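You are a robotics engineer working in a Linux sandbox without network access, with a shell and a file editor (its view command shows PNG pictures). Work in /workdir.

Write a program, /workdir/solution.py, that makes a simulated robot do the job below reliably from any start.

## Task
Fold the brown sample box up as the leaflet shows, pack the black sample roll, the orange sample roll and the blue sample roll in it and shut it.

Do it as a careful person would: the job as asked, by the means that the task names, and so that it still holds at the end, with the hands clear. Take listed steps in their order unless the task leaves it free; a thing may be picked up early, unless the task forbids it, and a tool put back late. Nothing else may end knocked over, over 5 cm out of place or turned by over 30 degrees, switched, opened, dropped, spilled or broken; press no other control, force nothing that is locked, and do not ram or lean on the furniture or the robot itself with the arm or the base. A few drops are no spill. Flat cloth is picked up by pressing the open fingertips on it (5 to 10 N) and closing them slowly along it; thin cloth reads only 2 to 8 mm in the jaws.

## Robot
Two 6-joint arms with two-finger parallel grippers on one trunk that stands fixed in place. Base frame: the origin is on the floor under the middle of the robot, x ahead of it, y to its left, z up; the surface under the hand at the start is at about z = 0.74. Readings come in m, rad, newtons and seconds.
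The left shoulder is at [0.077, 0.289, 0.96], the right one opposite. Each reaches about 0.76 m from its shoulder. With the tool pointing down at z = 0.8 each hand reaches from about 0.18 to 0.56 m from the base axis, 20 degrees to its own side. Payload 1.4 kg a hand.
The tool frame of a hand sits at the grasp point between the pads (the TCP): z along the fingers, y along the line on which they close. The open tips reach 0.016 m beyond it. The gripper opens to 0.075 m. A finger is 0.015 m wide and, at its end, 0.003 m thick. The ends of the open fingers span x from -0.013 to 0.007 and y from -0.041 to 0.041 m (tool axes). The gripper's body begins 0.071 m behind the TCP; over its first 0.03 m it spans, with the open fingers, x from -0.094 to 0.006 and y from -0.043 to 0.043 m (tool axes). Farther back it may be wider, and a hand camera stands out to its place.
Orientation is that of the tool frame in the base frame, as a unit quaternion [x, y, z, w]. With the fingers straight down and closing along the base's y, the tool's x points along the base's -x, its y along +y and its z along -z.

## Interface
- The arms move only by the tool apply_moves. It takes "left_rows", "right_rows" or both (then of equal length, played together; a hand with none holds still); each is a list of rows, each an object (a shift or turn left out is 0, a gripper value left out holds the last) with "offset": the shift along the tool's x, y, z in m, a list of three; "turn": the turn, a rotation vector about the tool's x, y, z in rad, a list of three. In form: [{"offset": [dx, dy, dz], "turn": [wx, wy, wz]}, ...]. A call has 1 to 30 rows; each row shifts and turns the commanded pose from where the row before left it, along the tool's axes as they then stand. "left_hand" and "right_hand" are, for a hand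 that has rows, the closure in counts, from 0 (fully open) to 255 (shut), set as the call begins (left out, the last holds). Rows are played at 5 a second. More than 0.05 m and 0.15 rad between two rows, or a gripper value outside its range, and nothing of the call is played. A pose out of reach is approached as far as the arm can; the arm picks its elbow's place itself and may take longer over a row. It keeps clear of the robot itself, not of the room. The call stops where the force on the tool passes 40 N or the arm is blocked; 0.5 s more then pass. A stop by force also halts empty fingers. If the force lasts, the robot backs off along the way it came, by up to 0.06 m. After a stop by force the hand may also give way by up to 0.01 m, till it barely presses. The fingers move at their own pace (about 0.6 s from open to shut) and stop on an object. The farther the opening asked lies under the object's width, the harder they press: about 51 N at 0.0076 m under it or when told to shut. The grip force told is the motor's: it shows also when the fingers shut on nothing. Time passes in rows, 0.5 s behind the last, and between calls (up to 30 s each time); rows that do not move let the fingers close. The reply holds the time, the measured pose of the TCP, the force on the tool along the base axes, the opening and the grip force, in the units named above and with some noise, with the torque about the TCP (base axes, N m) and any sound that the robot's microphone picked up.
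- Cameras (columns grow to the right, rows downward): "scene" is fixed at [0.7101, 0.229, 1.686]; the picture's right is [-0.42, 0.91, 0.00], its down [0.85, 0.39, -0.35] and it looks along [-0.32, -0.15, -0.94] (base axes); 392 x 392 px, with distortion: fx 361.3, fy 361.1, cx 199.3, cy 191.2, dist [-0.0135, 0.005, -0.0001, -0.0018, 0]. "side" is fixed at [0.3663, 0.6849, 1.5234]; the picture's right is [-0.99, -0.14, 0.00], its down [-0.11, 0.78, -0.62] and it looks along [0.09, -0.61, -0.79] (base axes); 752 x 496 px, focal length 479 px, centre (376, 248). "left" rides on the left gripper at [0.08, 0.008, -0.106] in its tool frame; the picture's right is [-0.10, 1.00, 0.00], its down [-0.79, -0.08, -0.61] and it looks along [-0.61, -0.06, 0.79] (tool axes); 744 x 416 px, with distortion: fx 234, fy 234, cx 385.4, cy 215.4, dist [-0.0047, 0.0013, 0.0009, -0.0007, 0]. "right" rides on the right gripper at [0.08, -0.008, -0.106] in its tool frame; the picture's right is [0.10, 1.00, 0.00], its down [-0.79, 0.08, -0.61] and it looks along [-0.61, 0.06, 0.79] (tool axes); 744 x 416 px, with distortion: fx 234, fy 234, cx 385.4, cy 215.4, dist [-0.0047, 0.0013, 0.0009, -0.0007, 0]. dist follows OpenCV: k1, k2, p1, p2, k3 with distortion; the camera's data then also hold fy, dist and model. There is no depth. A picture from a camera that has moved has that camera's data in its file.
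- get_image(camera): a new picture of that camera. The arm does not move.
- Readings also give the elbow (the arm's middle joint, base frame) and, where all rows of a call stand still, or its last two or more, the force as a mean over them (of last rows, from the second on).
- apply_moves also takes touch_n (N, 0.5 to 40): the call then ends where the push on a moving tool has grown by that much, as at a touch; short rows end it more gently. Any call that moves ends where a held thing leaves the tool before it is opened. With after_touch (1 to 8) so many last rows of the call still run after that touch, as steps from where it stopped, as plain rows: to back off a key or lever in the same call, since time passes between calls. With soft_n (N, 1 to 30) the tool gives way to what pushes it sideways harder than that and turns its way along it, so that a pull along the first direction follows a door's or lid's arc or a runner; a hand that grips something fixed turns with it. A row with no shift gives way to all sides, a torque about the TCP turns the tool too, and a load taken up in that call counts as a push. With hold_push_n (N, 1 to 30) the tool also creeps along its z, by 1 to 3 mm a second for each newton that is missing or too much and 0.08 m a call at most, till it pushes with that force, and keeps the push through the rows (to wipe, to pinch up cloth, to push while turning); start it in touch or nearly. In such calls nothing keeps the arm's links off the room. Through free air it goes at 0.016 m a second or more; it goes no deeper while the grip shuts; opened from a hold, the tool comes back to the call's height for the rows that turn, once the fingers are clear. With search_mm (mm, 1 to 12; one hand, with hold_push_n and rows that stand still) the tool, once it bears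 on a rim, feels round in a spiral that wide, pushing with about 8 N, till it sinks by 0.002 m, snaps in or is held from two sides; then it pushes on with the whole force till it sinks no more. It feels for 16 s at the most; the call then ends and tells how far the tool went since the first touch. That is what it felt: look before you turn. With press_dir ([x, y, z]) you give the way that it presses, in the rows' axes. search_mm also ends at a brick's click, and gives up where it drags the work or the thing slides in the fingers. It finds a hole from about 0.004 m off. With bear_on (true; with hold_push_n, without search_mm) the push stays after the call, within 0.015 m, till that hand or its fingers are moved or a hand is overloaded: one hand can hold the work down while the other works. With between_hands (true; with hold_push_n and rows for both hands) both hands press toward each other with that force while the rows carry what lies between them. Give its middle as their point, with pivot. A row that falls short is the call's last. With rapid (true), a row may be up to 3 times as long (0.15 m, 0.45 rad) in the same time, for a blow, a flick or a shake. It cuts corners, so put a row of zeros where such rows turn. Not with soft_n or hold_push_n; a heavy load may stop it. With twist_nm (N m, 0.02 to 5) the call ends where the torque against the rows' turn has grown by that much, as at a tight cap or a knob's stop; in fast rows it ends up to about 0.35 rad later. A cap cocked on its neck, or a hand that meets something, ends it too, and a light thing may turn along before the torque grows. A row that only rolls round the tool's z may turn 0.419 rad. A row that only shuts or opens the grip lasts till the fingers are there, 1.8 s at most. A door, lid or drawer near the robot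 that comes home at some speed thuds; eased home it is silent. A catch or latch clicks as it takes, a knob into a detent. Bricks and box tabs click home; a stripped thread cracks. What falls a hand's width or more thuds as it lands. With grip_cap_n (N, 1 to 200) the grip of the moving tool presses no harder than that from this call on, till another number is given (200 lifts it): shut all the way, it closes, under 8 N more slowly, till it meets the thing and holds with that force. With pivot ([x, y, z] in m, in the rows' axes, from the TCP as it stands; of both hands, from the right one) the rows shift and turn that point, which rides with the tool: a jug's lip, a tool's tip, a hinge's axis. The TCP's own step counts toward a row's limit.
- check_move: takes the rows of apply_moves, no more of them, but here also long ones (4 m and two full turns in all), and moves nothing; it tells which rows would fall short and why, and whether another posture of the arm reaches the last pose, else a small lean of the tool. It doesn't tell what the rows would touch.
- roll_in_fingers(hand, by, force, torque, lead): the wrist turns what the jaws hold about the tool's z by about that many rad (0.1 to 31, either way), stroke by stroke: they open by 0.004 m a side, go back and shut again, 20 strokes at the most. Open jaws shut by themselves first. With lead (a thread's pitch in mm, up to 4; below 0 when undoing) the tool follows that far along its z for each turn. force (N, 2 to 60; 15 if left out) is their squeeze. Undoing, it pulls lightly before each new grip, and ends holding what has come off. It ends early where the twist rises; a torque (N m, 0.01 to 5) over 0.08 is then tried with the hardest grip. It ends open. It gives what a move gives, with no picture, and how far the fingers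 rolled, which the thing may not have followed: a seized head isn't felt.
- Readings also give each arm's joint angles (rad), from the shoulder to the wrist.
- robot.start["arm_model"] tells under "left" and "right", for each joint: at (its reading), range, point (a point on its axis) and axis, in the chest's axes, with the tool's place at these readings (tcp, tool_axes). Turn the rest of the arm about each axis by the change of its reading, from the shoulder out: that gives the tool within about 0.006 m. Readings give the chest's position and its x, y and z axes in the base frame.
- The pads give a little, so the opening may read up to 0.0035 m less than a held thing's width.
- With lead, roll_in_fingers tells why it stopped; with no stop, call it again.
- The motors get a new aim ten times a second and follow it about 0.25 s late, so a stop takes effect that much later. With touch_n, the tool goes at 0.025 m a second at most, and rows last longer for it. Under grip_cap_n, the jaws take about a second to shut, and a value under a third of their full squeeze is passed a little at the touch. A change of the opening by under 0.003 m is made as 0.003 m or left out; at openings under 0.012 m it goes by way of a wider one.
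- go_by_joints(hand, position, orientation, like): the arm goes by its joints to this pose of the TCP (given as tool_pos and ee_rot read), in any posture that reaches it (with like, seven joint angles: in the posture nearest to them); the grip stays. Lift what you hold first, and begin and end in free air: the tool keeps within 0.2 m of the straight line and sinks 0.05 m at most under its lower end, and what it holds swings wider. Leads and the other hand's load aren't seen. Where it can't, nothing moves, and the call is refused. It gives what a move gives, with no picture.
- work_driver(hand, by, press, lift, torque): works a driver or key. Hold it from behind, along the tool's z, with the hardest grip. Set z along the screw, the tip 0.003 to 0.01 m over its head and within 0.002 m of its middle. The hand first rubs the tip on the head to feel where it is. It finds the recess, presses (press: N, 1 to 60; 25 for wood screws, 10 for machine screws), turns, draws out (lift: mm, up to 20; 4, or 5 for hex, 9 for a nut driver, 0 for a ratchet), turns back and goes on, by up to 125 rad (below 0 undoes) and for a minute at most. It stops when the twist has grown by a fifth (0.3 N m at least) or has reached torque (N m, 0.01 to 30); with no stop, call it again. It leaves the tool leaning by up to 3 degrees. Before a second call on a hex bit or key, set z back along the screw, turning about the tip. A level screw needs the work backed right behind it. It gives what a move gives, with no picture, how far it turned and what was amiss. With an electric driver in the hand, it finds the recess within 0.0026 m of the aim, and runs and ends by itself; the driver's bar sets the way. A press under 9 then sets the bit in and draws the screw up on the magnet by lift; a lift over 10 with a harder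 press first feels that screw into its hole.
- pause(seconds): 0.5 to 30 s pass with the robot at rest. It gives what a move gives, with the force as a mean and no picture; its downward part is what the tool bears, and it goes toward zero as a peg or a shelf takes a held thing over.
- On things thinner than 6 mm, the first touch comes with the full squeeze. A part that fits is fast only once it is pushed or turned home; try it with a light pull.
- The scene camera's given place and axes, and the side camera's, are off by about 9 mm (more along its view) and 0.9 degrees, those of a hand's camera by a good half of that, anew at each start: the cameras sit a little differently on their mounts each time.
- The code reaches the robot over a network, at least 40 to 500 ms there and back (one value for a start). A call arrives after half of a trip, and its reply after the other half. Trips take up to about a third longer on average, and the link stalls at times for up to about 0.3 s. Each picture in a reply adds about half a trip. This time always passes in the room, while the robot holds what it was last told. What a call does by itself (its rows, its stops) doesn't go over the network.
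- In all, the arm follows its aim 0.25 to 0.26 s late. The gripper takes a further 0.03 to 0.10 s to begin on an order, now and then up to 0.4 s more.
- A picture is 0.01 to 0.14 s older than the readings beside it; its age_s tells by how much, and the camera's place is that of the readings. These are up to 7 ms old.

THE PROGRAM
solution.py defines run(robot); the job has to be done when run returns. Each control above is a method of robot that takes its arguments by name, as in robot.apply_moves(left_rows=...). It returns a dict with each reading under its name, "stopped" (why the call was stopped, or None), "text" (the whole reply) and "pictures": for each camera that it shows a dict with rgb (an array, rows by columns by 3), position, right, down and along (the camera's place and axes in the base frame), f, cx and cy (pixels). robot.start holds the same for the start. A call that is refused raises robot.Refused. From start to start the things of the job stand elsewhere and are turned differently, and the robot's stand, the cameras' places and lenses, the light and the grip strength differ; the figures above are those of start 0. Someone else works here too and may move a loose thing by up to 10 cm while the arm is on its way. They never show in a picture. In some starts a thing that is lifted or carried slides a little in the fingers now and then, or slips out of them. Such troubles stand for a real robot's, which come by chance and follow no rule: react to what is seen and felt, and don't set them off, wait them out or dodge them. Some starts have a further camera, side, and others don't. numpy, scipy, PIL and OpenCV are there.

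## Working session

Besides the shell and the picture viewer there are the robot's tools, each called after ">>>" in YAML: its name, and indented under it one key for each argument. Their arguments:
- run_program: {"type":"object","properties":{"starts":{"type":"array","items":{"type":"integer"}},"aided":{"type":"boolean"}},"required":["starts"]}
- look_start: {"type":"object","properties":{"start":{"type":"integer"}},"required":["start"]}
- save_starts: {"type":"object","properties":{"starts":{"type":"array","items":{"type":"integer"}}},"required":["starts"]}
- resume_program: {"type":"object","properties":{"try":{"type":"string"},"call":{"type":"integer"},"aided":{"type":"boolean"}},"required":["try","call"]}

Start 0 reads:
t: 0.0
left_tool_pos: [0.3133, 0.1139, 0.9518]
left_ee_rot: [0.002, 1.0, -0.004, 0.0]
left_contact_force: [0.3, 0.3, -0.1]
left_moment: [-0.01, 0.0, 0.02]
left_opening: 0.075
left_grasp_force: 0.1
left_joint angles: [0.557, 0.302, 0.0, 1.59, 1.248, 1.566, 0.553]
left_elbow: [0.1442, 0.248, 1.2119]
right_tool_pos: [0.3117, -0.1187, 0.9515]
right_ee_rot: [-0.001, 1.0, 0.004, 0.001]
right_contact_force: [-0.5, -0.4, -0.1]
right_moment: [0.02, 0.0, 0.01]
right_opening: 0.075
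right_grasp_force: 0.0
right_joint angles: [0.546, 0.284, 0.0, 1.613, 1.239, 1.564, 0.545]
right_elbow: [0.14, -0.2511, 1.213]
chest position: [-0.0001, 0.0, 0.9601]
chest axes: [[1.0, -0.0002, 0.0], [0.0002, 1.0, 0.0], [0.0, 0.0, 1.0]]
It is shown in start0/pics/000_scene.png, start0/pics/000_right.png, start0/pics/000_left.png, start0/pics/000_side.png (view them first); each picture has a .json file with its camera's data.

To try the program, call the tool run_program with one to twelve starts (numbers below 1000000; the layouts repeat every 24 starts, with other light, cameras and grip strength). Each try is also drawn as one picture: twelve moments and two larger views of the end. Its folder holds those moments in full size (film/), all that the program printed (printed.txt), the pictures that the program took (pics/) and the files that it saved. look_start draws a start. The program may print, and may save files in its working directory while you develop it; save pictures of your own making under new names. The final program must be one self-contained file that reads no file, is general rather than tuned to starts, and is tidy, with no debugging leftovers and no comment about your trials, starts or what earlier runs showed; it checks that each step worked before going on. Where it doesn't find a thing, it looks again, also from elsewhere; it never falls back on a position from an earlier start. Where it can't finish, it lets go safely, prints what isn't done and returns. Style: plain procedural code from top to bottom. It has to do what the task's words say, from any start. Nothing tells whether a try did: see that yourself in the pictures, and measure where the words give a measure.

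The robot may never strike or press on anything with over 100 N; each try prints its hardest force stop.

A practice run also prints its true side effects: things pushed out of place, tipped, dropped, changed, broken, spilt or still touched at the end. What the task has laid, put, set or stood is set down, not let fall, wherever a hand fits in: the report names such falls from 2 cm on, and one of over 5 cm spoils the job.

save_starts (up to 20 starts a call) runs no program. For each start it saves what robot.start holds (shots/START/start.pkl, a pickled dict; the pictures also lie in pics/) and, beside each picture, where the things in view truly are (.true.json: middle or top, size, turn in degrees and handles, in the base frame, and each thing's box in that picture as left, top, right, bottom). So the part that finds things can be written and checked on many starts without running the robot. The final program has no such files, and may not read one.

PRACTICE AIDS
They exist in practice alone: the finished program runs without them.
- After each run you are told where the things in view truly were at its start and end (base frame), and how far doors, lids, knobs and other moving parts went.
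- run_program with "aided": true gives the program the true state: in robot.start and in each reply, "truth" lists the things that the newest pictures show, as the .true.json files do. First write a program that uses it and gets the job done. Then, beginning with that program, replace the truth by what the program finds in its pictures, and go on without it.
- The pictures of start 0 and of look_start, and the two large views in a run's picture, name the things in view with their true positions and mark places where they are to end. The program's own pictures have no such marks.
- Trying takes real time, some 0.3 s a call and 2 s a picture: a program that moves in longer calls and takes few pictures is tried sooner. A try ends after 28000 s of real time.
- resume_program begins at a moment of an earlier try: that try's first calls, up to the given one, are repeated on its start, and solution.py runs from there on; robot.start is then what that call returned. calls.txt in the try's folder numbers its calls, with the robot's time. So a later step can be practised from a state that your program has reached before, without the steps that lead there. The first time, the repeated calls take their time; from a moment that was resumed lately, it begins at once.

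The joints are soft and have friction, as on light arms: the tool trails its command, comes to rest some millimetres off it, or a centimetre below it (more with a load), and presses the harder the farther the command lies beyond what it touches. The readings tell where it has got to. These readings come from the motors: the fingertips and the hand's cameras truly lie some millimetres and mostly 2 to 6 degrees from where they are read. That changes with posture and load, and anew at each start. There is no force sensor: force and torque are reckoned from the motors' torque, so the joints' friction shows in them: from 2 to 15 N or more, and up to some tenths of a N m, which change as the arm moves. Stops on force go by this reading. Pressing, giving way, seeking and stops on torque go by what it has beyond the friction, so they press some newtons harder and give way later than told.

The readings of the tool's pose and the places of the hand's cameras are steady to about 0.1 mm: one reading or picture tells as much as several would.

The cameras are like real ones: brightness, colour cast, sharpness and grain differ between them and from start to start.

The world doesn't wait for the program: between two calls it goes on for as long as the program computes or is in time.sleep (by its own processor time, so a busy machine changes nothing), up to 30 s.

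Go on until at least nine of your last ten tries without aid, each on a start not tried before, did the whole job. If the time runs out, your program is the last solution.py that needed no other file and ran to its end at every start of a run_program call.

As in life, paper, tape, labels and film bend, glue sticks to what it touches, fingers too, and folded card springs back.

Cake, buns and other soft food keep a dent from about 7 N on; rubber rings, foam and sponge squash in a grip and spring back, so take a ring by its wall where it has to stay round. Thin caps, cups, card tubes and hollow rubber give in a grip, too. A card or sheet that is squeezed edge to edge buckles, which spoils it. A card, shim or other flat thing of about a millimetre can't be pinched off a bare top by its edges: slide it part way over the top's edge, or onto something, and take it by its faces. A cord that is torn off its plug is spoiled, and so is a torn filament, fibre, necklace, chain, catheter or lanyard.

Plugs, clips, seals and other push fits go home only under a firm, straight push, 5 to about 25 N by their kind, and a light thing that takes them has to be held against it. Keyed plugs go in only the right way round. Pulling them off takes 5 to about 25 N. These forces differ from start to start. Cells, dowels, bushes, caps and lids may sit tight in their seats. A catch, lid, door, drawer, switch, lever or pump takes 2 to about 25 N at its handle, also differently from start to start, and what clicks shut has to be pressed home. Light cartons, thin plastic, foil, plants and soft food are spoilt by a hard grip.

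```bash
cd /workdir; ls -laR . | head -50; nproc; free -g; python3 -c "import cv2, scipy, numpy; print(cv2.__version__, scipy.__version__, numpy.__version__)"; pip list 2>/dev/null | head -50
```

```text
.:
total 16
drwxr-xr-x  4 agent agent 4096 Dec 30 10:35 .
drwxr-xr-x 22 root  root  4096 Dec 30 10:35 ..
drwxr-xr-x  2 agent agent 4096 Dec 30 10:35 pics
drwxr-xr-x  3 agent agent 4096 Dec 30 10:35 start0

./pics:
total 8
drwxr-xr-x 2 agent agent 4096 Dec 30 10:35 .
drwxr-xr-x 4 agent agent 4096 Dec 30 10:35 ..

./start0:
total 12
drwxr-xr-x 3 agent agent 4096 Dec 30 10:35 .
drwxr-xr-x 4 agent agent 4096 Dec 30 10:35 ..
drwxr-xr-x 2 agent agent 4096 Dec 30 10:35 pics

./start0/pics:
total 1512
drwxr-xr-x 2 agent agent   4096 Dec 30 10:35 .
drwxr-xr-x 3 agent agent   4096 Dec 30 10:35 ..
-rw-r--r-- 1 agent agent    277 Jan  1  1970 000_left.json
-rw-r--r-- 1 agent agent 392646 Jan  1  1970 000_left.png
-rw-r--r-- 1 agent agent    277 Jan  1  1970 000_right.json
-rw-r--r-- 1 agent agent 353303 Jan  1  1970 000_right.png
-rw-r--r-- 1 agent agent    275 Jan  1  1970 000_scene.json
-rw-r--r-- 1 agent agent 243552 Jan  1  1970 000_scene.png
-rw-r--r-- 1 agent agent    196 Jan  1  1970 000_side.json
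-rw-r--r-- 1 agent agent 527664 Jan  1  1970 000_side.png
2
               total        used        free      shared  buff/cache   available
Mem:               3           0           3           0           0           3
Swap:              0           0           0
4.12.0 1.16.1 2.3.5
```

View /workdir/start0/pics/000_scene.png

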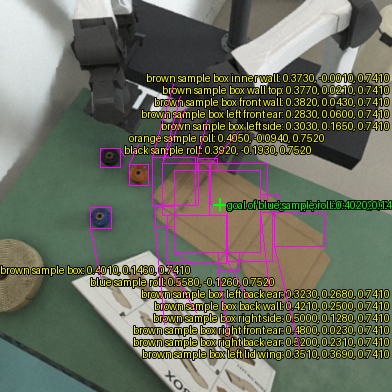

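View /workdir/start0/pics/000_right.png

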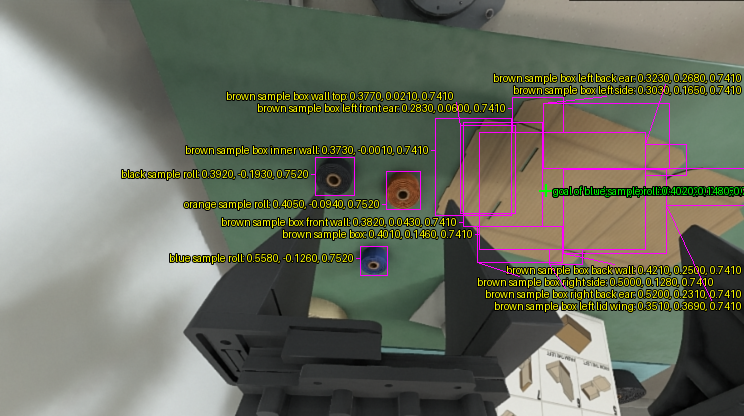

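View /workdir/start0/pics/000_left.png

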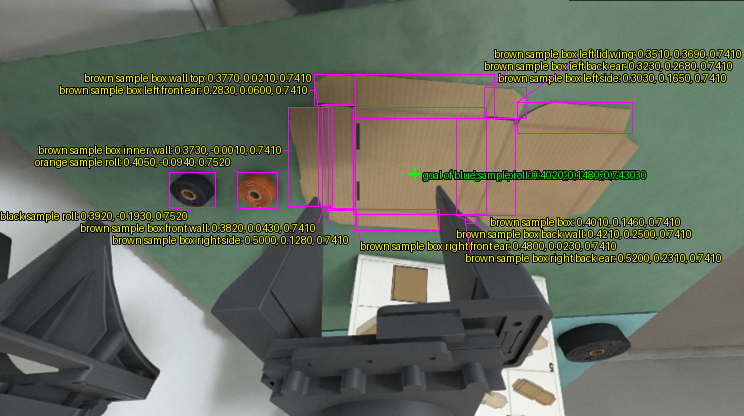

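View /workdir/start0/pics/000_side.png

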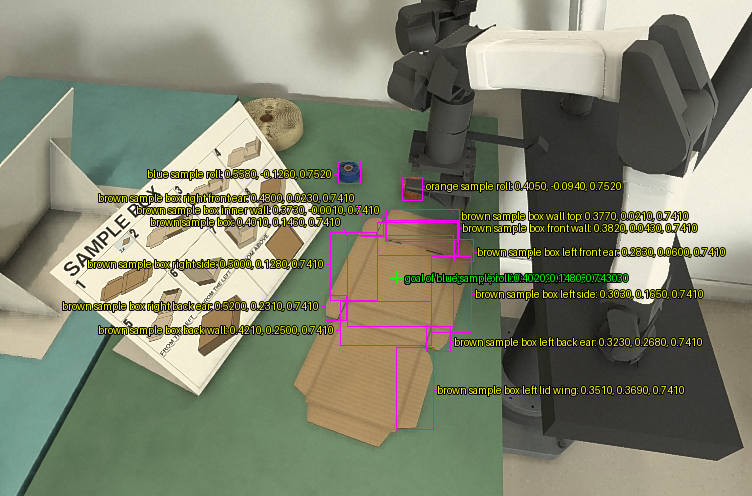

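>>> save_starts:
  starts: [0,1,2,3,4,5,6,7,8,9,10,11,12,13,14,15,16,17,18,19]

```text
shots/0: start.pkl, pics/000_scene.true.json, pics/000_right.true.json, pics/000_left.true.json, pics/000_side.true.json
shots/1: start.pkl, pics/000_scene.true.json, pics/000_right.true.json, pics/000_left.true.json, pics/000_side.true.json
shots/2: start.pkl, pics/000_scene.true.json, pics/000_right.true.json, pics/000_left.true.json, pics/000_side.true.json
shots/3: start.pkl, pics/000_scene.true.json, pics/000_right.true.json, pics/000_left.true.json, pics/000_side.true.json
shots/4: start.pkl, pics/000_scene.true.json, pics/000_right.true.json, pics/000_left.true.json, pics/000_side.true.json
shots/5: start.pkl, pics/000_scene.true.json, pics/000_right.true.json, pics/000_left.true.json, pics/000_side.true.json
shots/6: start.pkl, pics/000_scene.true.json, pics/000_right.true.json, pics/000_left.true.json, pics/000_side.true.json
shots/7: start.pkl, pics/000_scene.true.json, pics/000_right.true.json, pics/000_left.true.json, pics/000_side.true.json
shots/8: start.pkl, pics/000_scene.true.json, pics/000_right.true.json, pics/000_left.true.json, pics/000_side.true.json
shots/9: start.pkl, pics/000_scene.true.json, pics/000_right.true.json, pics/000_left.true.json, pics/000_side.true.json
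shots/10: start.pkl, pics/000_scene.true.json, pics/000_right.true.json, pics/000_left.true.json, pics/000_side.true.json
shots/11: start.pkl, pics/000_scene.true.json, pics/000_right.true.json, pics/000_left.true.json, pics/000_side.true.json
shots/12: start.pkl, pics/000_scene.true.json, pics/000_right.true.json, pics/000_left.true.json, pics/000_side.true.json
shots/13: start.pkl, pics/000_scene.true.json, pics/000_right.true.json, pics/000_left.true.json, pics/000_side.true.json
shots/14: start.pkl, pics/000_scene.true.json, pics/000_right.true.json, pics/000_left.true.json, pics/000_side.true.json
shots/15: start.pkl, pics/000_scene.true.json, pics/000_right.true.json, pics/000_left.true.json, pics/000_side.true.json
shots/16: start.pkl, pics/000_scene.true.json, pics/000_right.true.json, pics/000_left.true.json, pics/000_side.true.json
shots/17: start.pkl, pics/000_scene.true.json, pics/000_right.true.json, pics/000_left.true.json, pics/000_side.true.json
shots/18: start.pkl, pics/000_scene.true.json, pics/000_right.true.json, pics/000_left.true.json, pics/000_side.true.json
shots/19: start.pkl, pics/000_scene.true.json, pics/000_right.true.json, pics/000_left.true.json, pics/000_side.true.json
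```

```bash
cd /workdir; cat start0/pics/*.json; ls -R shots | head -40
```

```text
{"position": [0.2333, 0.1222, 1.0577], "right": [0.1023, 0.9947, -0.0067], "down": [0.7868, -0.0768, 0.6125], "along": [0.6087, -0.068, -0.7905], "f": 234.0, "cx": 385.4, "cy": 215.4, "fy": 234.0, "dist": [-0.0047, 0.0013, 0.0009, -0.0007, 0], "model": "radial", "age_s": 0.03}{"position": [0.2323, -0.1283, 1.0571], "right": [-0.0987, 0.995, 0.0089], "down": [0.7859, 0.0725, 0.6141], "along": [0.6104, 0.0677, -0.7892], "f": 234.0, "cx": 385.4, "cy": 215.4, "fy": 234.0, "dist": [-0.0047, 0.0013, 0.0009, -0.0007, 0], "model": "radial", "age_s": 0.038}{"position": [0.7101, 0.229, 1.686], "right": [-0.4179, 0.9085, 0.0], "down": [0.8507, 0.3913, -0.3509], "along": [-0.3188, -0.1466, -0.9364], "f": 361.3, "cx": 199.3, "cy": 191.2, "fy": 361.1, "dist": [-0.0135, 0.005, -0.0001, -0.0018, 0], "model": "radial", "age_s": 0.082}{"position": [0.3663, 0.6849, 1.5234], "right": [-0.99, -0.1411, 0.0], "down": [-0.1111, 0.7793, -0.6167], "along": [0.087, -0.6105, -0.7872], "f": 479.2, "cx": 376.0, "cy": 248.0, "age_s": 0.104}shots:
0
1
10
11
12
13
14
15
16
17
18
19
2
3
4
5
6
7
8
9

shots/0:
pics
start.pkl

shots/0/pics:
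000_left.json
000_left.png
000_left.true.json
000_right.json
000_right.png
000_right.true.json
000_scene.json
000_scene.png
000_scene.true.json
000_side.json
000_side.png
000_side.true.json
```

```bash
cd /workdir; python3 -c "
import pickle,json
s=pickle.load(open('shots/0/start.pkl','rb'))
for k,v in s.items():
    if k=='pictures':
        for c,p in v.items(): print(c,{kk:(vv if kk!='rgb' else vv.shape) for kk,vv in p.items()})
    else: print(k,':',v)
"; cat shots/0/pics/000_side.true.json
```

```text
stopped : None
text : t: 0.0
left_tool_pos: [0.3133, 0.1139, 0.9518]
left_ee_rot: [0.002, 1.0, -0.004, 0.0]
left_contact_force: [0.3, 0.3, -0.1]
left_moment: [-0.01, 0.0, 0.02]
left_opening: 0.075
left_grasp_force: 0.1
left_joint angles: [0.557, 0.302, 0.0, 1.59, 1.248, 1.566, 0.553]
left_elbow: [0.1442, 0.248, 1.2119]
right_tool_pos: [0.3117, -0.1187, 0.9515]
right_ee_rot: [-0.001, 1.0, 0.004, 0.001]
right_contact_force: [-0.5, -0.4, -0.1]
right_moment: [0.02, 0.0, 0.01]
right_opening: 0.075
right_grasp_force: 0.0
right_joint angles: [0.546, 0.284, 0.0, 1.613, 1.239, 1.564, 0.545]
right_elbow: [0.14, -0.2511, 1.213]
chest position: [-0.0001, 0.0, 0.9601]
chest axes: [[1.0, -0.0002, 0.0], [0.0002, 1.0, 0.0], [0.0, 0.0, 1.0]]
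t : 0.0
left_tool_pos : [0.3133, 0.1139, 0.9518]
left_ee_rot : [0.002, 1.0, -0.004, 0.0]
left_contact_force : [0.3, 0.3, -0.1]
left_moment : [-0.01, 0.0, 0.02]
left_opening : 0.075
left_grasp_force : 0.1
left_joint angles : [0.557, 0.302, 0.0, 1.59, 1.248, 1.566, 0.553]
left_elbow : [0.1442, 0.248, 1.2119]
right_tool_pos : [0.3117, -0.1187, 0.9515]
right_ee_rot : [-0.001, 1.0, 0.004, 0.001]
right_contact_force : [-0.5, -0.4, -0.1]
right_moment : [0.02, 0.0, 0.01]
right_opening : 0.075
right_grasp_force : 0.0
right_joint angles : [0.546, 0.284, 0.0, 1.613, 1.239, 1.564, 0.545]
right_elbow : [0.14, -0.2511, 1.213]
chest position : [-0.0001, 0.0, 0.9601]
chest axes : [[1.0, -0.0002, 0.0], [0.0002, 1.0, 0.0], [0.0, 0.0, 1.0]]
scene {'position': array([0.7101, 0.229 , 1.686 ]), 'right': array([-0.4179,  0.9085,  0.    ]), 'down': array([ 0.8507,  0.3913, -0.3509]), 'along': array([-0.3188, -0.1466, -0.9364]), 'f': 361.3, 'cx': 199.3, 'cy': 191.2, 'fy': 361.1, 'dist': array([-0.0135,  0.005 , -0.0001, -0.0018,  0.    ]), 'model': 'radial', 'age_s': 0.082, 'rgb': (392, 392, 3)}
right {'position': array([ 0.2323, -0.1283,  1.0571]), 'right': array([-0.0987,  0.995 ,  0.0089]), 'down': array([0.7859, 0.0725, 0.6141]), 'along': array([ 0.6104,  0.0677, -0.7892]), 'f': 234.0, 'cx': 385.4, 'cy': 215.4, 'fy': 234.0, 'dist': array([-0.0047,  0.0013,  0.0009, -0.0007,  0.    ]), 'model': 'radial', 'age_s': 0.038, 'rgb': (416, 744, 3)}
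left {'position': array([0.2333, 0.1222, 1.0577]), 'right': array([ 0.1023,  0.9947, -0.0067]), 'down': array([ 0.7868, -0.0768,  0.6125]), 'along': array([ 0.6087, -0.068 , -0.7905]), 'f': 234.0, 'cx': 385.4, 'cy': 215.4, 'fy': 234.0, 'dist': array([-0.0047,  0.0013,  0.0009, -0.0007,  0.    ]), 'model': 'radial', 'age_s': 0.03, 'rgb': (416, 744, 3)}
side {'position': array([0.3663, 0.6849, 1.5234]), 'right': array([-0.99  , -0.1411,  0.    ]), 'down': array([-0.1111,  0.7793, -0.6167]), 'along': array([ 0.087 , -0.6105, -0.7872]), 'f': 479.2, 'cx': 376.0, 'cy': 248.0, 'age_s': 0.104, 'rgb': (496, 752, 3)}
arm_model : {'left': {'at': [0.55676, 0.30142, 0.0, 1.58965, 1.24739, 1.56556, 0.55292], 'range': [[-2.58309, 3.01942], [-1.53589, 2.05949], [0.0, 0.0], [0.03491, 3.05433], [-1.53589, 1.53589], [0.03491, 3.10669], [-2.05949, 2.05949]], 'point': [[0.06, 0.3, -0.0409], [0.077, 0.2894, 0.0], [0.077, 0.2894, 0.0], [0.1435, 0.248, 0.2521], [0.357, 0.1151, 0.2319], [0.3907, 0.0942, 0.158], [0.3572, 0.1148, 0.1226]], 'axis': [[0.0, 0.0, -1.0], [0.5284, 0.849, 0.0], [0.0, 0.0, 0.0], [0.5284, 0.849, 0.0], [0.5284, 0.849, 0.0], [0.849, -0.5284, 0.0031], [0.0001, 0.0061, 1.0]], 'slides': [False, False, False, False, False, False, False], 'tcp': [0.3132, 0.1142, -0.0084], 'tool_axes': [[-1.0, 0.0038, 0.0001], [0.0038, 1.0, -0.0061], [-0.0001, -0.0061, -1.0]]}, 'right': {'at': [0.54699, 0.28431, 0.0, 1.61216, 1.23849, 1.56399, 0.54524], 'range': [[-2.58309, 3.01942], [-1.53589, 2.05949], [0.0, 0.0], [0.03491, 3.05433], [-1.53589, 1.53589], [0.03491, 3.10669], [-2.05949, 2.05949]], 'point': [[0.06, -0.3, -0.0409], [0.0771, -0.2896, 0.0], [0.0771, -0.2896, 0.0], [0.1403, -0.2511, 0.2534], [0.3549, -0.1203, 0.2319], [0.3891, -0.0995, 0.1582], [0.3555, -0.1198, 0.1226]], 'axis': [[0.0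, 0.0, 1.0], [-0.5202, 0.8541, 0.0], [0.0, 0.0, 0.0], [-0.5202, 0.8541, 0.0], [-0.5202, 0.8541, 0.0], [-0.854, -0.5202, -0.0067], [0.0022, 0.0093, -1.0]], 'slides': [False, False, False, False, False, False, False], 'tcp': [0.3117, -0.1186, -0.0085], 'tool_axes': [[-1.0, -0.0018, -0.0022], [-0.0019, 1.0, 0.0093], [0.0022, 0.0093, -1.0]]}}
{"time_s": 0.0, "things": [{"name": "brown sample box", "centre": [0.401, 0.146, 0.741], "size": [0.163, 0.173, 0.003], "yaw": -11.0, "tilt": 0, "foot_top_z": [0.74, 0.743], "box": [347, 235, 453, 326]}, {"name": "black sample roll", "centre": [0.392, -0.193, 0.752], "size": [0.052, 0.051, 0.025], "yaw": 142.0, "tilt": 0, "foot_top_z": [0.74, 0.765]}, {"name": "brown sample box inside", "top": [0.402, 0.148, 0.743], "size": [0.136, 0.136], "yaw": -11.0}, {"name": "orange sample roll", "centre": [0.405, -0.094, 0.752], "size": [0.052, 0.051, 0.025], "yaw": 45.0, "tilt": 0, "foot_top_z": [0.74, 0.765], "box": [402, 177, 422, 200]}, {"name": "blue sample roll", "centre": [0.558, -0.126, 0.752], "size": [0.052, 0.051, 0.025], "yaw": 1.0, "tilt": 0, "foot_top_z": [0.74, 0.765], "box": [338, 161, 360, 183]}, {"name": "brown sample box left side", "centre": [0.303, 0.165, 0.741], "moves": "turns", "axis": [0.19, 0.98, 0.0], "pivot": [0.321, 0.162, 0.741], "now": 0.0, "shut_open": [90.0, 0.0], "box": [431, 256, 471, 332]}, {"name": "brown sample box left front ear", "centre": [0.283, 0.06, 0.741], "handles": [[0.287, 0.042, 0.741]], "moves": "turns", "axis": [-0.98, 0.19, 0.0], "pivot": [0.286, 0.084, 0.741], "now": 0.0, "shut_open": [90.0, 0.0], "box": [454, 239, 473, 261]}, {"name": "brown sample box front wall", "centre": [0.382, 0.043, 0.741], "moves": "turns", "axis": [-0.98, 0.19, 0.0], "pivot": [0.385, 0.061, 0.741], "now": -0.0, "shut_open":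 [90.0, 0.0], "box": [377, 222, 458, 255]}, {"name": "brown sample box wall top", "centre": [0.377, 0.021, 0.741], "moves": "turns", "axis": [-0.98, 0.19, 0.0], "pivot": [0.378, 0.024, 0.741], "now": 0.0, "shut_open": [90.0, 0.0], "box": [385, 220, 457, 241]}, {"name": "brown sample box inner wall", "centre": [0.373, -0.001, 0.741], "handles": [[0.371, -0.011, 0.741]], "moves": "turns", "axis": [-0.98, 0.19, 0.0], "pivot": [0.377, 0.017, 0.741], "now": 0.0, "shut_open": [90.0, 0.0], "box": [386, 209, 459, 239]}, {"name": "brown sample box left back ear", "centre": [0.323, 0.268, 0.741], "handles": [[0.333, 0.282, 0.741]], "moves": "turns", "axis": [0.98, -0.19, 0.0], "pivot": [0.318, 0.247, 0.741], "now": 0.0, "shut_open": [90.0, 0.0], "box": [426, 326, 450, 351]}, {"name": "brown sample box back wall", "centre": [0.421, 0.25, 0.741], "moves": "turns", "axis": [0.98, -0.19, 0.0], "pivot": [0.418, 0.231, 0.741], "now": -0.0, "shut_open": [90.0, 0.0], "box": [340, 301, 431, 345]}, {"name": "brown sample box right side", "centre": [0.5, 0.128, 0.741], "moves": "turns", "axis": [-0.19, -0.98, 0.0], "pivot": [0.482, 0.131, 0.741], "now": 0.0, "shut_open": [90.0, 0.0], "box": [330, 232, 377, 300]}, {"name": "brown sample box right front ear", "centre": [0.48, 0.023, 0.741], "handles": [[0.473, 0.006, 0.741]], "moves": "turns", "axis": [-0.98, 0.19, 0.0], "pivot": [0.485, 0.046, 0.741], "now": 0.0, "shut_open": [90.0, 0.0], "box": [361, 217, 383, 236]}, {"name": "brown sample box right back ear", "centre": [0.52, 0.231, 0.741], "handles": [[0.519, 0.247, 0.741]], "moves": "turns", "axis": [0.98, -0.19, 0.0], "pivot": [0.517, 0.209, 0.741], "now": 0.0, "shut_open": [90.0, 0.0], "box": [325, 295, 346, 320]}, {"name": "brown sample box left lid wing", "centre": [0.351, 0.369, 0.741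], "handles": [[0.345, 0.378, 0.741]], "moves": "turns", "axis": [0.19, 0.98, 0.0], "pivot": [0.365, 0.364, 0.741], "now": 0.0, "shut_open": [90.0, 0.0], "box": [396, 347, 433, 429]}]}
```

View /workdir/shots/0/pics/000_side.png

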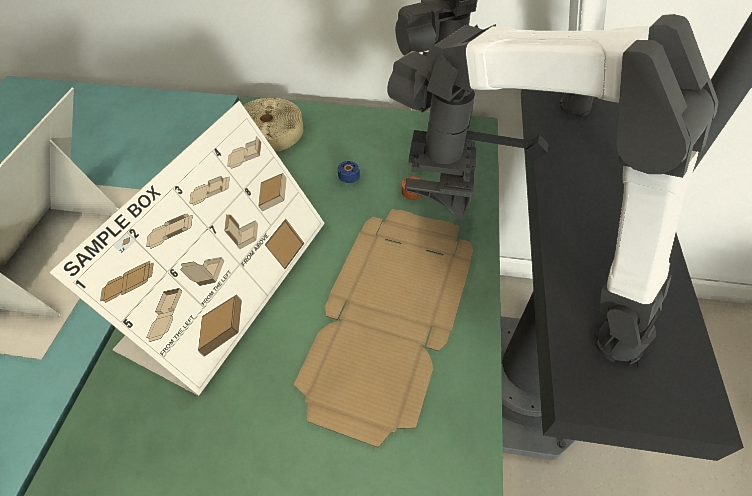

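>>> save_starts:
  starts: [20,21,22,23,24,25,26,27,28,29,30,31,32,33,34,35,36,37,38,39]

```text
shots/20: start.pkl, pics/000_scene.true.json, pics/000_right.true.json, pics/000_left.true.json, pics/000_side.true.json
shots/21: start.pkl, pics/000_scene.true.json, pics/000_right.true.json, pics/000_left.true.json, pics/000_side.true.json
shots/22: start.pkl, pics/000_scene.true.json, pics/000_right.true.json, pics/000_left.true.json, pics/000_side.true.json
shots/23: start.pkl, pics/000_scene.true.json, pics/000_right.true.json, pics/000_left.true.json, pics/000_side.true.json
shots/24: start.pkl, pics/000_scene.true.json, pics/000_right.true.json, pics/000_left.true.json, pics/000_side.true.json
shots/25: start.pkl, pics/000_scene.true.json, pics/000_right.true.json, pics/000_left.true.json, pics/000_side.true.json
shots/26: start.pkl, pics/000_scene.true.json, pics/000_right.true.json, pics/000_left.true.json, pics/000_side.true.json
shots/27: start.pkl, pics/000_scene.true.json, pics/000_right.true.json, pics/000_left.true.json, pics/000_side.true.json
shots/28: start.pkl, pics/000_scene.true.json, pics/000_right.true.json, pics/000_left.true.json, pics/000_side.true.json
shots/29: start.pkl, pics/000_scene.true.json, pics/000_right.true.json, pics/000_left.true.json, pics/000_side.true.json
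shots/30: start.pkl, pics/000_scene.true.json, pics/000_right.true.json, pics/000_left.true.json, pics/000_side.true.json
shots/31: start.pkl, pics/000_scene.true.json, pics/000_right.true.json, pics/000_left.true.json, pics/000_side.true.json
shots/32: start.pkl, pics/000_scene.true.json, pics/000_right.true.json, pics/000_left.true.json, pics/000_side.true.json
shots/33: start.pkl, pics/000_scene.true.json, pics/000_right.true.json, pics/000_left.true.json, pics/000_side.true.json
shots/34: start.pkl, pics/000_scene.true.json, pics/000_right.true.json, pics/000_left.true.json, pics/000_side.true.json
shots/35: start.pkl, pics/000_scene.true.json, pics/000_right.true.json, pics/000_left.true.json, pics/000_side.true.json
shots/36: start.pkl, pics/000_scene.true.json, pics/000_right.true.json, pics/000_left.true.json, pics/000_side.true.json
shots/37: start.pkl, pics/000_scene.true.json, pics/000_right.true.json, pics/000_left.true.json, pics/000_side.true.json
shots/38: start.pkl, pics/000_scene.true.json, pics/000_right.true.json, pics/000_left.true.json, pics/000_side.true.json
shots/39: start.pkl, pics/000_scene.true.json, pics/000_right.true.json, pics/000_left.true.json, pics/000_side.true.json
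```

```bash
cd /workdir; mkdir -p tools v; cat > tools/summ.py <<'E'
import pickle,json,glob,os,numpy as np,cv2
ims=[]
for s in range(40):
    st=pickle.load(open(f'shots/{s}/start.pkl','rb'))
    th={}
    for f in glob.glob(f'shots/{s}/pics/*.true.json'):
        for t in json.load(open(f))['things']: th[t['name']]=t
    b=th['brown sample box']
    print(s,list(st['pictures']),b['centre'],b['size'],b['yaw'],th['brown sample box inside']['size'],[(n.split()[0],t['centre'][:2],t['size']) for n,t in th.items() if 'roll' in n], [n for n in th if 'brown' not in n and 'roll' not in n])
    if s<24: ims.append(st['pictures']['scene']['rgb'][:,:,::-1])
for k in range(2):
    cv2.imwrite(f'v/scenes{k}.png',np.vstack([np.hstack(ims[k*12+r*4:k*12+r*4+4]) for r in range(3)]))
E
python3 tools/summ.py
```

```text
0 ['scene', 'right', 'left', 'side'] [0.401, 0.146, 0.741] [0.163, 0.173, 0.003] -11.0 [0.136, 0.136] [('black', [0.392, -0.193], [0.052, 0.051, 0.025]), ('orange', [0.405, -0.094], [0.052, 0.051, 0.025]), ('blue', [0.558, -0.126], [0.052, 0.051, 0.025])] []
1 ['scene', 'right', 'left', 'side'] [0.503, 0.089, 0.741] [0.163, 0.173, 0.003] -5.0 [0.136, 0.136] [('black', [0.617, -0.125], [0.052, 0.051, 0.025]), ('orange', [0.382, -0.118], [0.052, 0.051, 0.025]), ('blue', [0.291, 0.074], [0.052, 0.051, 0.025])] []
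2 ['scene', 'right', 'left', 'side'] [0.506, 0.041, 0.741] [0.163, 0.173, 0.003] 7.0 [0.136, 0.136] [('black', [0.584, -0.191], [0.052, 0.051, 0.025]), ('orange', [0.396, -0.208], [0.052, 0.051, 0.025]), ('blue', [0.45, -0.342], [0.052, 0.051, 0.025])] []
3 ['scene', 'right', 'left', 'side'] [0.458, 0.199, 0.741] [0.163, 0.173, 0.003] 0.0 [0.136, 0.136] [('black', [0.396, -0.215], [0.052, 0.051, 0.025]), ('orange', [0.485, -0.204], [0.052, 0.051, 0.025]), ('blue', [0.638, -0.142], [0.052, 0.051, 0.025])] []
4 ['scene', 'right', 'left', 'side'] [0.405, 0.128, 0.741] [0.163, 0.173, 0.003] 8.0 [0.136, 0.136] [('black', [0.38, -0.342], [0.052, 0.051, 0.025]), ('orange', [0.26, -0.105], [0.052, 0.051, 0.025]), ('blue', [0.448, -0.202], [0.052, 0.051, 0.025])] []
5 ['scene', 'right', 'left', 'side'] [0.4, 0.094, 0.741] [0.163, 0.173, 0.003] 35.0 [0.136, 0.136] [('black', [0.351, -0.302], [0.052, 0.051, 0.025]), ('orange', [0.636, -0.177], [0.052, 0.051, 0.025]), ('blue', [0.439, -0.138], [0.052, 0.051, 0.025])] []
6 ['scene', 'right', 'left', 'side'] [0.483, 0.025, 0.741] [0.163, 0.173, 0.003] -7.0 [0.136, 0.136] [('black', [0.449, -0.33], [0.052, 0.051, 0.025]), ('orange', [0.457, -0.193], [0.052, 0.051, 0.025]), ('blue', [0.699, -0.322], [0.052, 0.051, 0.025])] []
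7 ['scene', 'right', 'left', 'side'] [0.407, -0.028, 0.741] [0.163, 0.173, 0.003] -30.0 [0.136, 0.136] [('black', [0.361, -0.279], [0.052, 0.051, 0.025]), ('orange', [0.537, -0.268], [0.052, 0.051, 0.025]), ('blue', [0.618, -0.199], [0.052, 0.051, 0.025])] []
8 ['scene', 'right', 'left', 'side'] [0.438, 0.066, 0.741] [0.163, 0.173, 0.003] 10.0 [0.136, 0.136] [('black', [0.431, -0.226], [0.052, 0.051, 0.025]), ('orange', [0.631, -0.077], [0.052, 0.051, 0.025]), ('blue', [0.539, -0.205], [0.052, 0.051, 0.025])] []
9 ['scene', 'right', 'left', 'side'] [0.455, 0.127, 0.741] [0.163, 0.173, 0.003] -16.0 [0.136, 0.136] [('black', [0.492, -0.212], [0.052, 0.051, 0.025]), ('orange', [0.443, -0.119], [0.052, 0.051, 0.025]), ('blue', [0.344, -0.157], [0.052, 0.051, 0.025])] []
10 ['scene', 'right', 'left', 'side'] [0.504, 0.025, 0.741] [0.163, 0.173, 0.003] 19.0 [0.136, 0.136] [('black', [0.631, -0.345], [0.052, 0.051, 0.025]), ('orange', [0.413, -0.242], [0.052, 0.051, 0.025]), ('blue', [0.574, -0.194], [0.052, 0.051, 0.025])] []
11 ['scene', 'right', 'left', 'side'] [0.458, 0.132, 0.741] [0.163, 0.173, 0.003] -26.0 [0.136, 0.136] [('black', [0.388, -0.299], [0.052, 0.051, 0.025]), ('orange', [0.448, -0.158], [0.052, 0.051, 0.025]), ('blue', [0.337, -0.13], [0.052, 0.051, 0.025])] []
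12 ['scene', 'right', 'left', 'side'] [0.5, 0.218, 0.741] [0.163, 0.173, 0.003] 8.0 [0.136, 0.136] [('black', [0.473, -0.032], [0.052, 0.051, 0.025]), ('orange', [0.583, -0.15], [0.052, 0.051, 0.025]), ('blue', [0.559, -0.031], [0.052, 0.051, 0.025])] []
13 ['scene', 'right', 'left', 'side'] [0.521, 0.204, 0.741] [0.163, 0.173, 0.003] 61.0 [0.136, 0.136] [('black', [0.429, -0.016], [0.052, 0.051, 0.025]), ('orange', [0.578, -0.138], [0.052, 0.051, 0.025]), ('blue', [0.455, -0.232], [0.052, 0.051, 0.025])] []
14 ['scene', 'right', 'left', 'side'] [0.496, 0.073, 0.741] [0.163, 0.173, 0.003] 6.0 [0.136, 0.136] [('black', [0.59, -0.169], [0.052, 0.051, 0.025]), ('orange', [0.405, -0.171], [0.052, 0.051, 0.025]), ('blue', [0.697, -0.119], [0.052, 0.051, 0.025])] []
15 ['scene', 'right', 'left', 'side'] [0.402, 0.117, 0.741] [0.163, 0.173, 0.003] -34.0 [0.136, 0.136] [('black', [0.567, -0.005], [0.052, 0.051, 0.025]), ('orange', [0.475, -0.162], [0.052, 0.051, 0.025]), ('blue', [0.615, -0.125], [0.052, 0.051, 0.025])] []
16 ['scene', 'right', 'left', 'side'] [0.401, 0.112, 0.741] [0.163, 0.173, 0.003] 2.0 [0.136, 0.136] [('black', [0.259, -0.205], [0.052, 0.051, 0.025]), ('orange', [0.545, -0.114], [0.052, 0.051, 0.025]), ('blue', [0.496, -0.197], [0.052, 0.051, 0.025])] []
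17 ['scene', 'right', 'left', 'side'] [0.454, 0.226, 0.741] [0.163, 0.173, 0.003] -16.0 [0.136, 0.136] [('black', [0.603, -0.225], [0.052, 0.051, 0.025]), ('orange', [0.367, -0.092], [0.052, 0.051, 0.025]), ('blue', [0.473, -0.043], [0.052, 0.051, 0.025])] []
18 ['scene', 'right', 'left', 'side'] [0.45, 0.085, 0.741] [0.163, 0.173, 0.003] 36.0 [0.136, 0.136] [('black', [0.494, -0.191], [0.052, 0.051, 0.025]), ('orange', [0.598, -0.324], [0.052, 0.051, 0.025]), ('blue', [0.716, -0.135], [0.052, 0.051, 0.025])] []
19 ['scene', 'right', 'left', 'side'] [0.418, 0.223, 0.741] [0.163, 0.173, 0.003] -8.0 [0.136, 0.136] [('black', [0.402, -0.197], [0.052, 0.051, 0.025]), ('orange', [0.326, -0.021], [0.052, 0.051, 0.025]), ('blue', [0.526, -0.144], [0.052, 0.051, 0.025])] []
20 ['scene', 'right', 'left', 'side'] [0.494, 0.133, 0.741] [0.163, 0.173, 0.003] 18.0 [0.136, 0.136] [('black', [0.451, -0.138], [0.052, 0.051, 0.025]), ('orange', [0.671, -0.101], [0.052, 0.051, 0.025]), ('blue', [0.534, -0.132], [0.052, 0.051, 0.025])] []
21 ['scene', 'right', 'left', 'side'] [0.473, 0.061, 0.741] [0.163, 0.173, 0.003] -4.0 [0.136, 0.136] [('black', [0.345, -0.242], [0.052, 0.051, 0.025]), ('orange', [0.471, -0.336], [0.052, 0.051, 0.025]), ('blue', [0.45, -0.189], [0.052, 0.051, 0.025])] []
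22 ['scene', 'right', 'left', 'side'] [0.448, 0.253, 0.741] [0.163, 0.173, 0.003] -10.0 [0.136, 0.136] [('black', [0.418, -0.107], [0.052, 0.051, 0.025]), ('orange', [0.461, -0.012], [0.052, 0.051, 0.025]), ('blue', [0.56, -0.064], [0.052, 0.051, 0.025])] []
23 ['scene', 'right', 'left', 'side'] [0.423, 0.093, 0.741] [0.163, 0.173, 0.003] 11.0 [0.136, 0.136] [('black', [0.576, -0.22], [0.052, 0.051, 0.025]), ('orange', [0.312, -0.102], [0.052, 0.051, 0.025]), ('blue', [0.411, -0.192], [0.052, 0.051, 0.025])] []
24 ['scene', 'right', 'left', 'side'] [0.401, 0.146, 0.741] [0.163, 0.173, 0.003] -11.0 [0.136, 0.136] [('black', [0.392, -0.193], [0.052, 0.051, 0.025]), ('orange', [0.405, -0.094], [0.052, 0.051, 0.025]), ('blue', [0.558, -0.126], [0.052, 0.051, 0.025])] []
25 ['scene', 'right', 'left', 'side'] [0.503, 0.089, 0.741] [0.163, 0.173, 0.003] -5.0 [0.136, 0.136] [('black', [0.617, -0.124], [0.052, 0.051, 0.025]), ('orange', [0.382, -0.118], [0.052, 0.051, 0.025]), ('blue', [0.291, 0.074], [0.052, 0.051, 0.025])] []
26 ['scene', 'right', 'left', 'side'] [0.506, 0.041, 0.741] [0.163, 0.173, 0.003] 7.0 [0.136, 0.136] [('black', [0.584, -0.191], [0.052, 0.051, 0.025]), ('orange', [0.396, -0.208], [0.052, 0.051, 0.025]), ('blue', [0.45, -0.342], [0.052, 0.051, 0.025])] []
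27 ['scene', 'right', 'left', 'side'] [0.458, 0.199, 0.741] [0.163, 0.173, 0.003] 0.0 [0.136, 0.136] [('black', [0.396, -0.215], [0.052, 0.051, 0.025]), ('orange', [0.485, -0.204], [0.052, 0.051, 0.025]), ('blue', [0.638, -0.142], [0.052, 0.051, 0.025])] []
28 ['scene', 'right', 'left', 'side'] [0.405, 0.128, 0.741] [0.163, 0.173, 0.003] 8.0 [0.136, 0.136] [('black', [0.38, -0.342], [0.052, 0.051, 0.025]), ('orange', [0.26, -0.105], [0.052, 0.051, 0.025]), ('blue', [0.448, -0.202], [0.052, 0.051, 0.025])] []
29 ['scene', 'right', 'left', 'side'] [0.4, 0.094, 0.741] [0.163, 0.173, 0.003] 35.0 [0.136, 0.136] [('black', [0.351, -0.302], [0.052, 0.051, 0.025]), ('orange', [0.636, -0.177], [0.052, 0.051, 0.025]), ('blue', [0.439, -0.138], [0.052, 0.051, 0.025])] []
30 ['scene', 'right', 'left', 'side'] [0.483, 0.025, 0.741] [0.163, 0.173, 0.003] -7.0 [0.136, 0.136] [('black', [0.449, -0.33], [0.052, 0.051, 0.025]), ('orange', [0.457, -0.193], [0.052, 0.051, 0.025]), ('blue', [0.699, -0.322], [0.052, 0.051, 0.025])] []
31 ['scene', 'right', 'left', 'side'] [0.407, -0.028, 0.741] [0.163, 0.173, 0.003] -30.0 [0.136, 0.136] [('black', [0.361, -0.279], [0.052, 0.051, 0.025]), ('orange', [0.537, -0.268], [0.052, 0.051, 0.025]), ('blue', [0.618, -0.199], [0.052, 0.051, 0.025])] []
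32 ['scene', 'right', 'left', 'side'] [0.438, 0.066, 0.741] [0.163, 0.173, 0.003] 10.0 [0.136, 0.136] [('black', [0.431, -0.226], [0.052, 0.051, 0.025]), ('orange', [0.631, -0.077], [0.052, 0.051, 0.025]), ('blue', [0.539, -0.205], [0.052, 0.051, 0.025])] []
33 ['scene', 'right', 'left', 'side'] [0.455, 0.127, 0.741] [0.163, 0.173, 0.003] -16.0 [0.136, 0.136] [('black', [0.492, -0.212], [0.052, 0.051, 0.025]), ('orange', [0.443, -0.119], [0.052, 0.051, 0.025]), ('blue', [0.344, -0.157], [0.052, 0.051, 0.025])] []
34 ['scene', 'right', 'left', 'side'] [0.504, 0.025, 0.741] [0.163, 0.173, 0.003] 19.0 [0.136, 0.136] [('black', [0.631, -0.345], [0.052, 0.051, 0.025]), ('orange', [0.413, -0.242], [0.052, 0.051, 0.025]), ('blue', [0.574, -0.194], [0.052, 0.051, 0.025])] []
35 ['scene', 'right', 'left', 'side'] [0.458, 0.132, 0.741] [0.163, 0.173, 0.003] -26.0 [0.136, 0.136] [('black', [0.388, -0.299], [0.052, 0.051, 0.025]), ('orange', [0.448, -0.158], [0.052, 0.051, 0.025]), ('blue', [0.337, -0.13], [0.052, 0.051, 0.025])] []
36 ['scene', 'right', 'left', 'side'] [0.5, 0.218, 0.741] [0.163, 0.173, 0.003] 8.0 [0.136, 0.136] [('black', [0.473, -0.032], [0.052, 0.051, 0.025]), ('orange', [0.583, -0.15], [0.052, 0.051, 0.025]), ('blue', [0.559, -0.031], [0.052, 0.051, 0.025])] []
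37 ['scene', 'right', 'left', 'side'] [0.521, 0.204, 0.741] [0.163, 0.173, 0.003] 61.0 [0.136, 0.136] [('black', [0.429, -0.016], [0.052, 0.051, 0.025]), ('orange', [0.578, -0.138], [0.052, 0.051, 0.025]), ('blue', [0.455, -0.232], [0.052, 0.051, 0.025])] []
38 ['scene', 'right', 'left', 'side'] [0.496, 0.073, 0.741] [0.163, 0.173, 0.003] 6.0 [0.136, 0.136] [('black', [0.59, -0.168], [0.052, 0.051, 0.025]), ('orange', [0.405, -0.171], [0.052, 0.051, 0.025]), ('blue', [0.697, -0.119], [0.052, 0.051, 0.025])] []
39 ['scene', 'right', 'left', 'side'] [0.402, 0.117, 0.741] [0.163, 0.173, 0.003] -34.0 [0.136, 0.136] [('black', [0.567, -0.005], [0.052, 0.051, 0.025]), ('orange', [0.475, -0.162], [0.052, 0.051, 0.025]), ('blue', [0.615, -0.125], [0.052, 0.051, 0.025])] []
```

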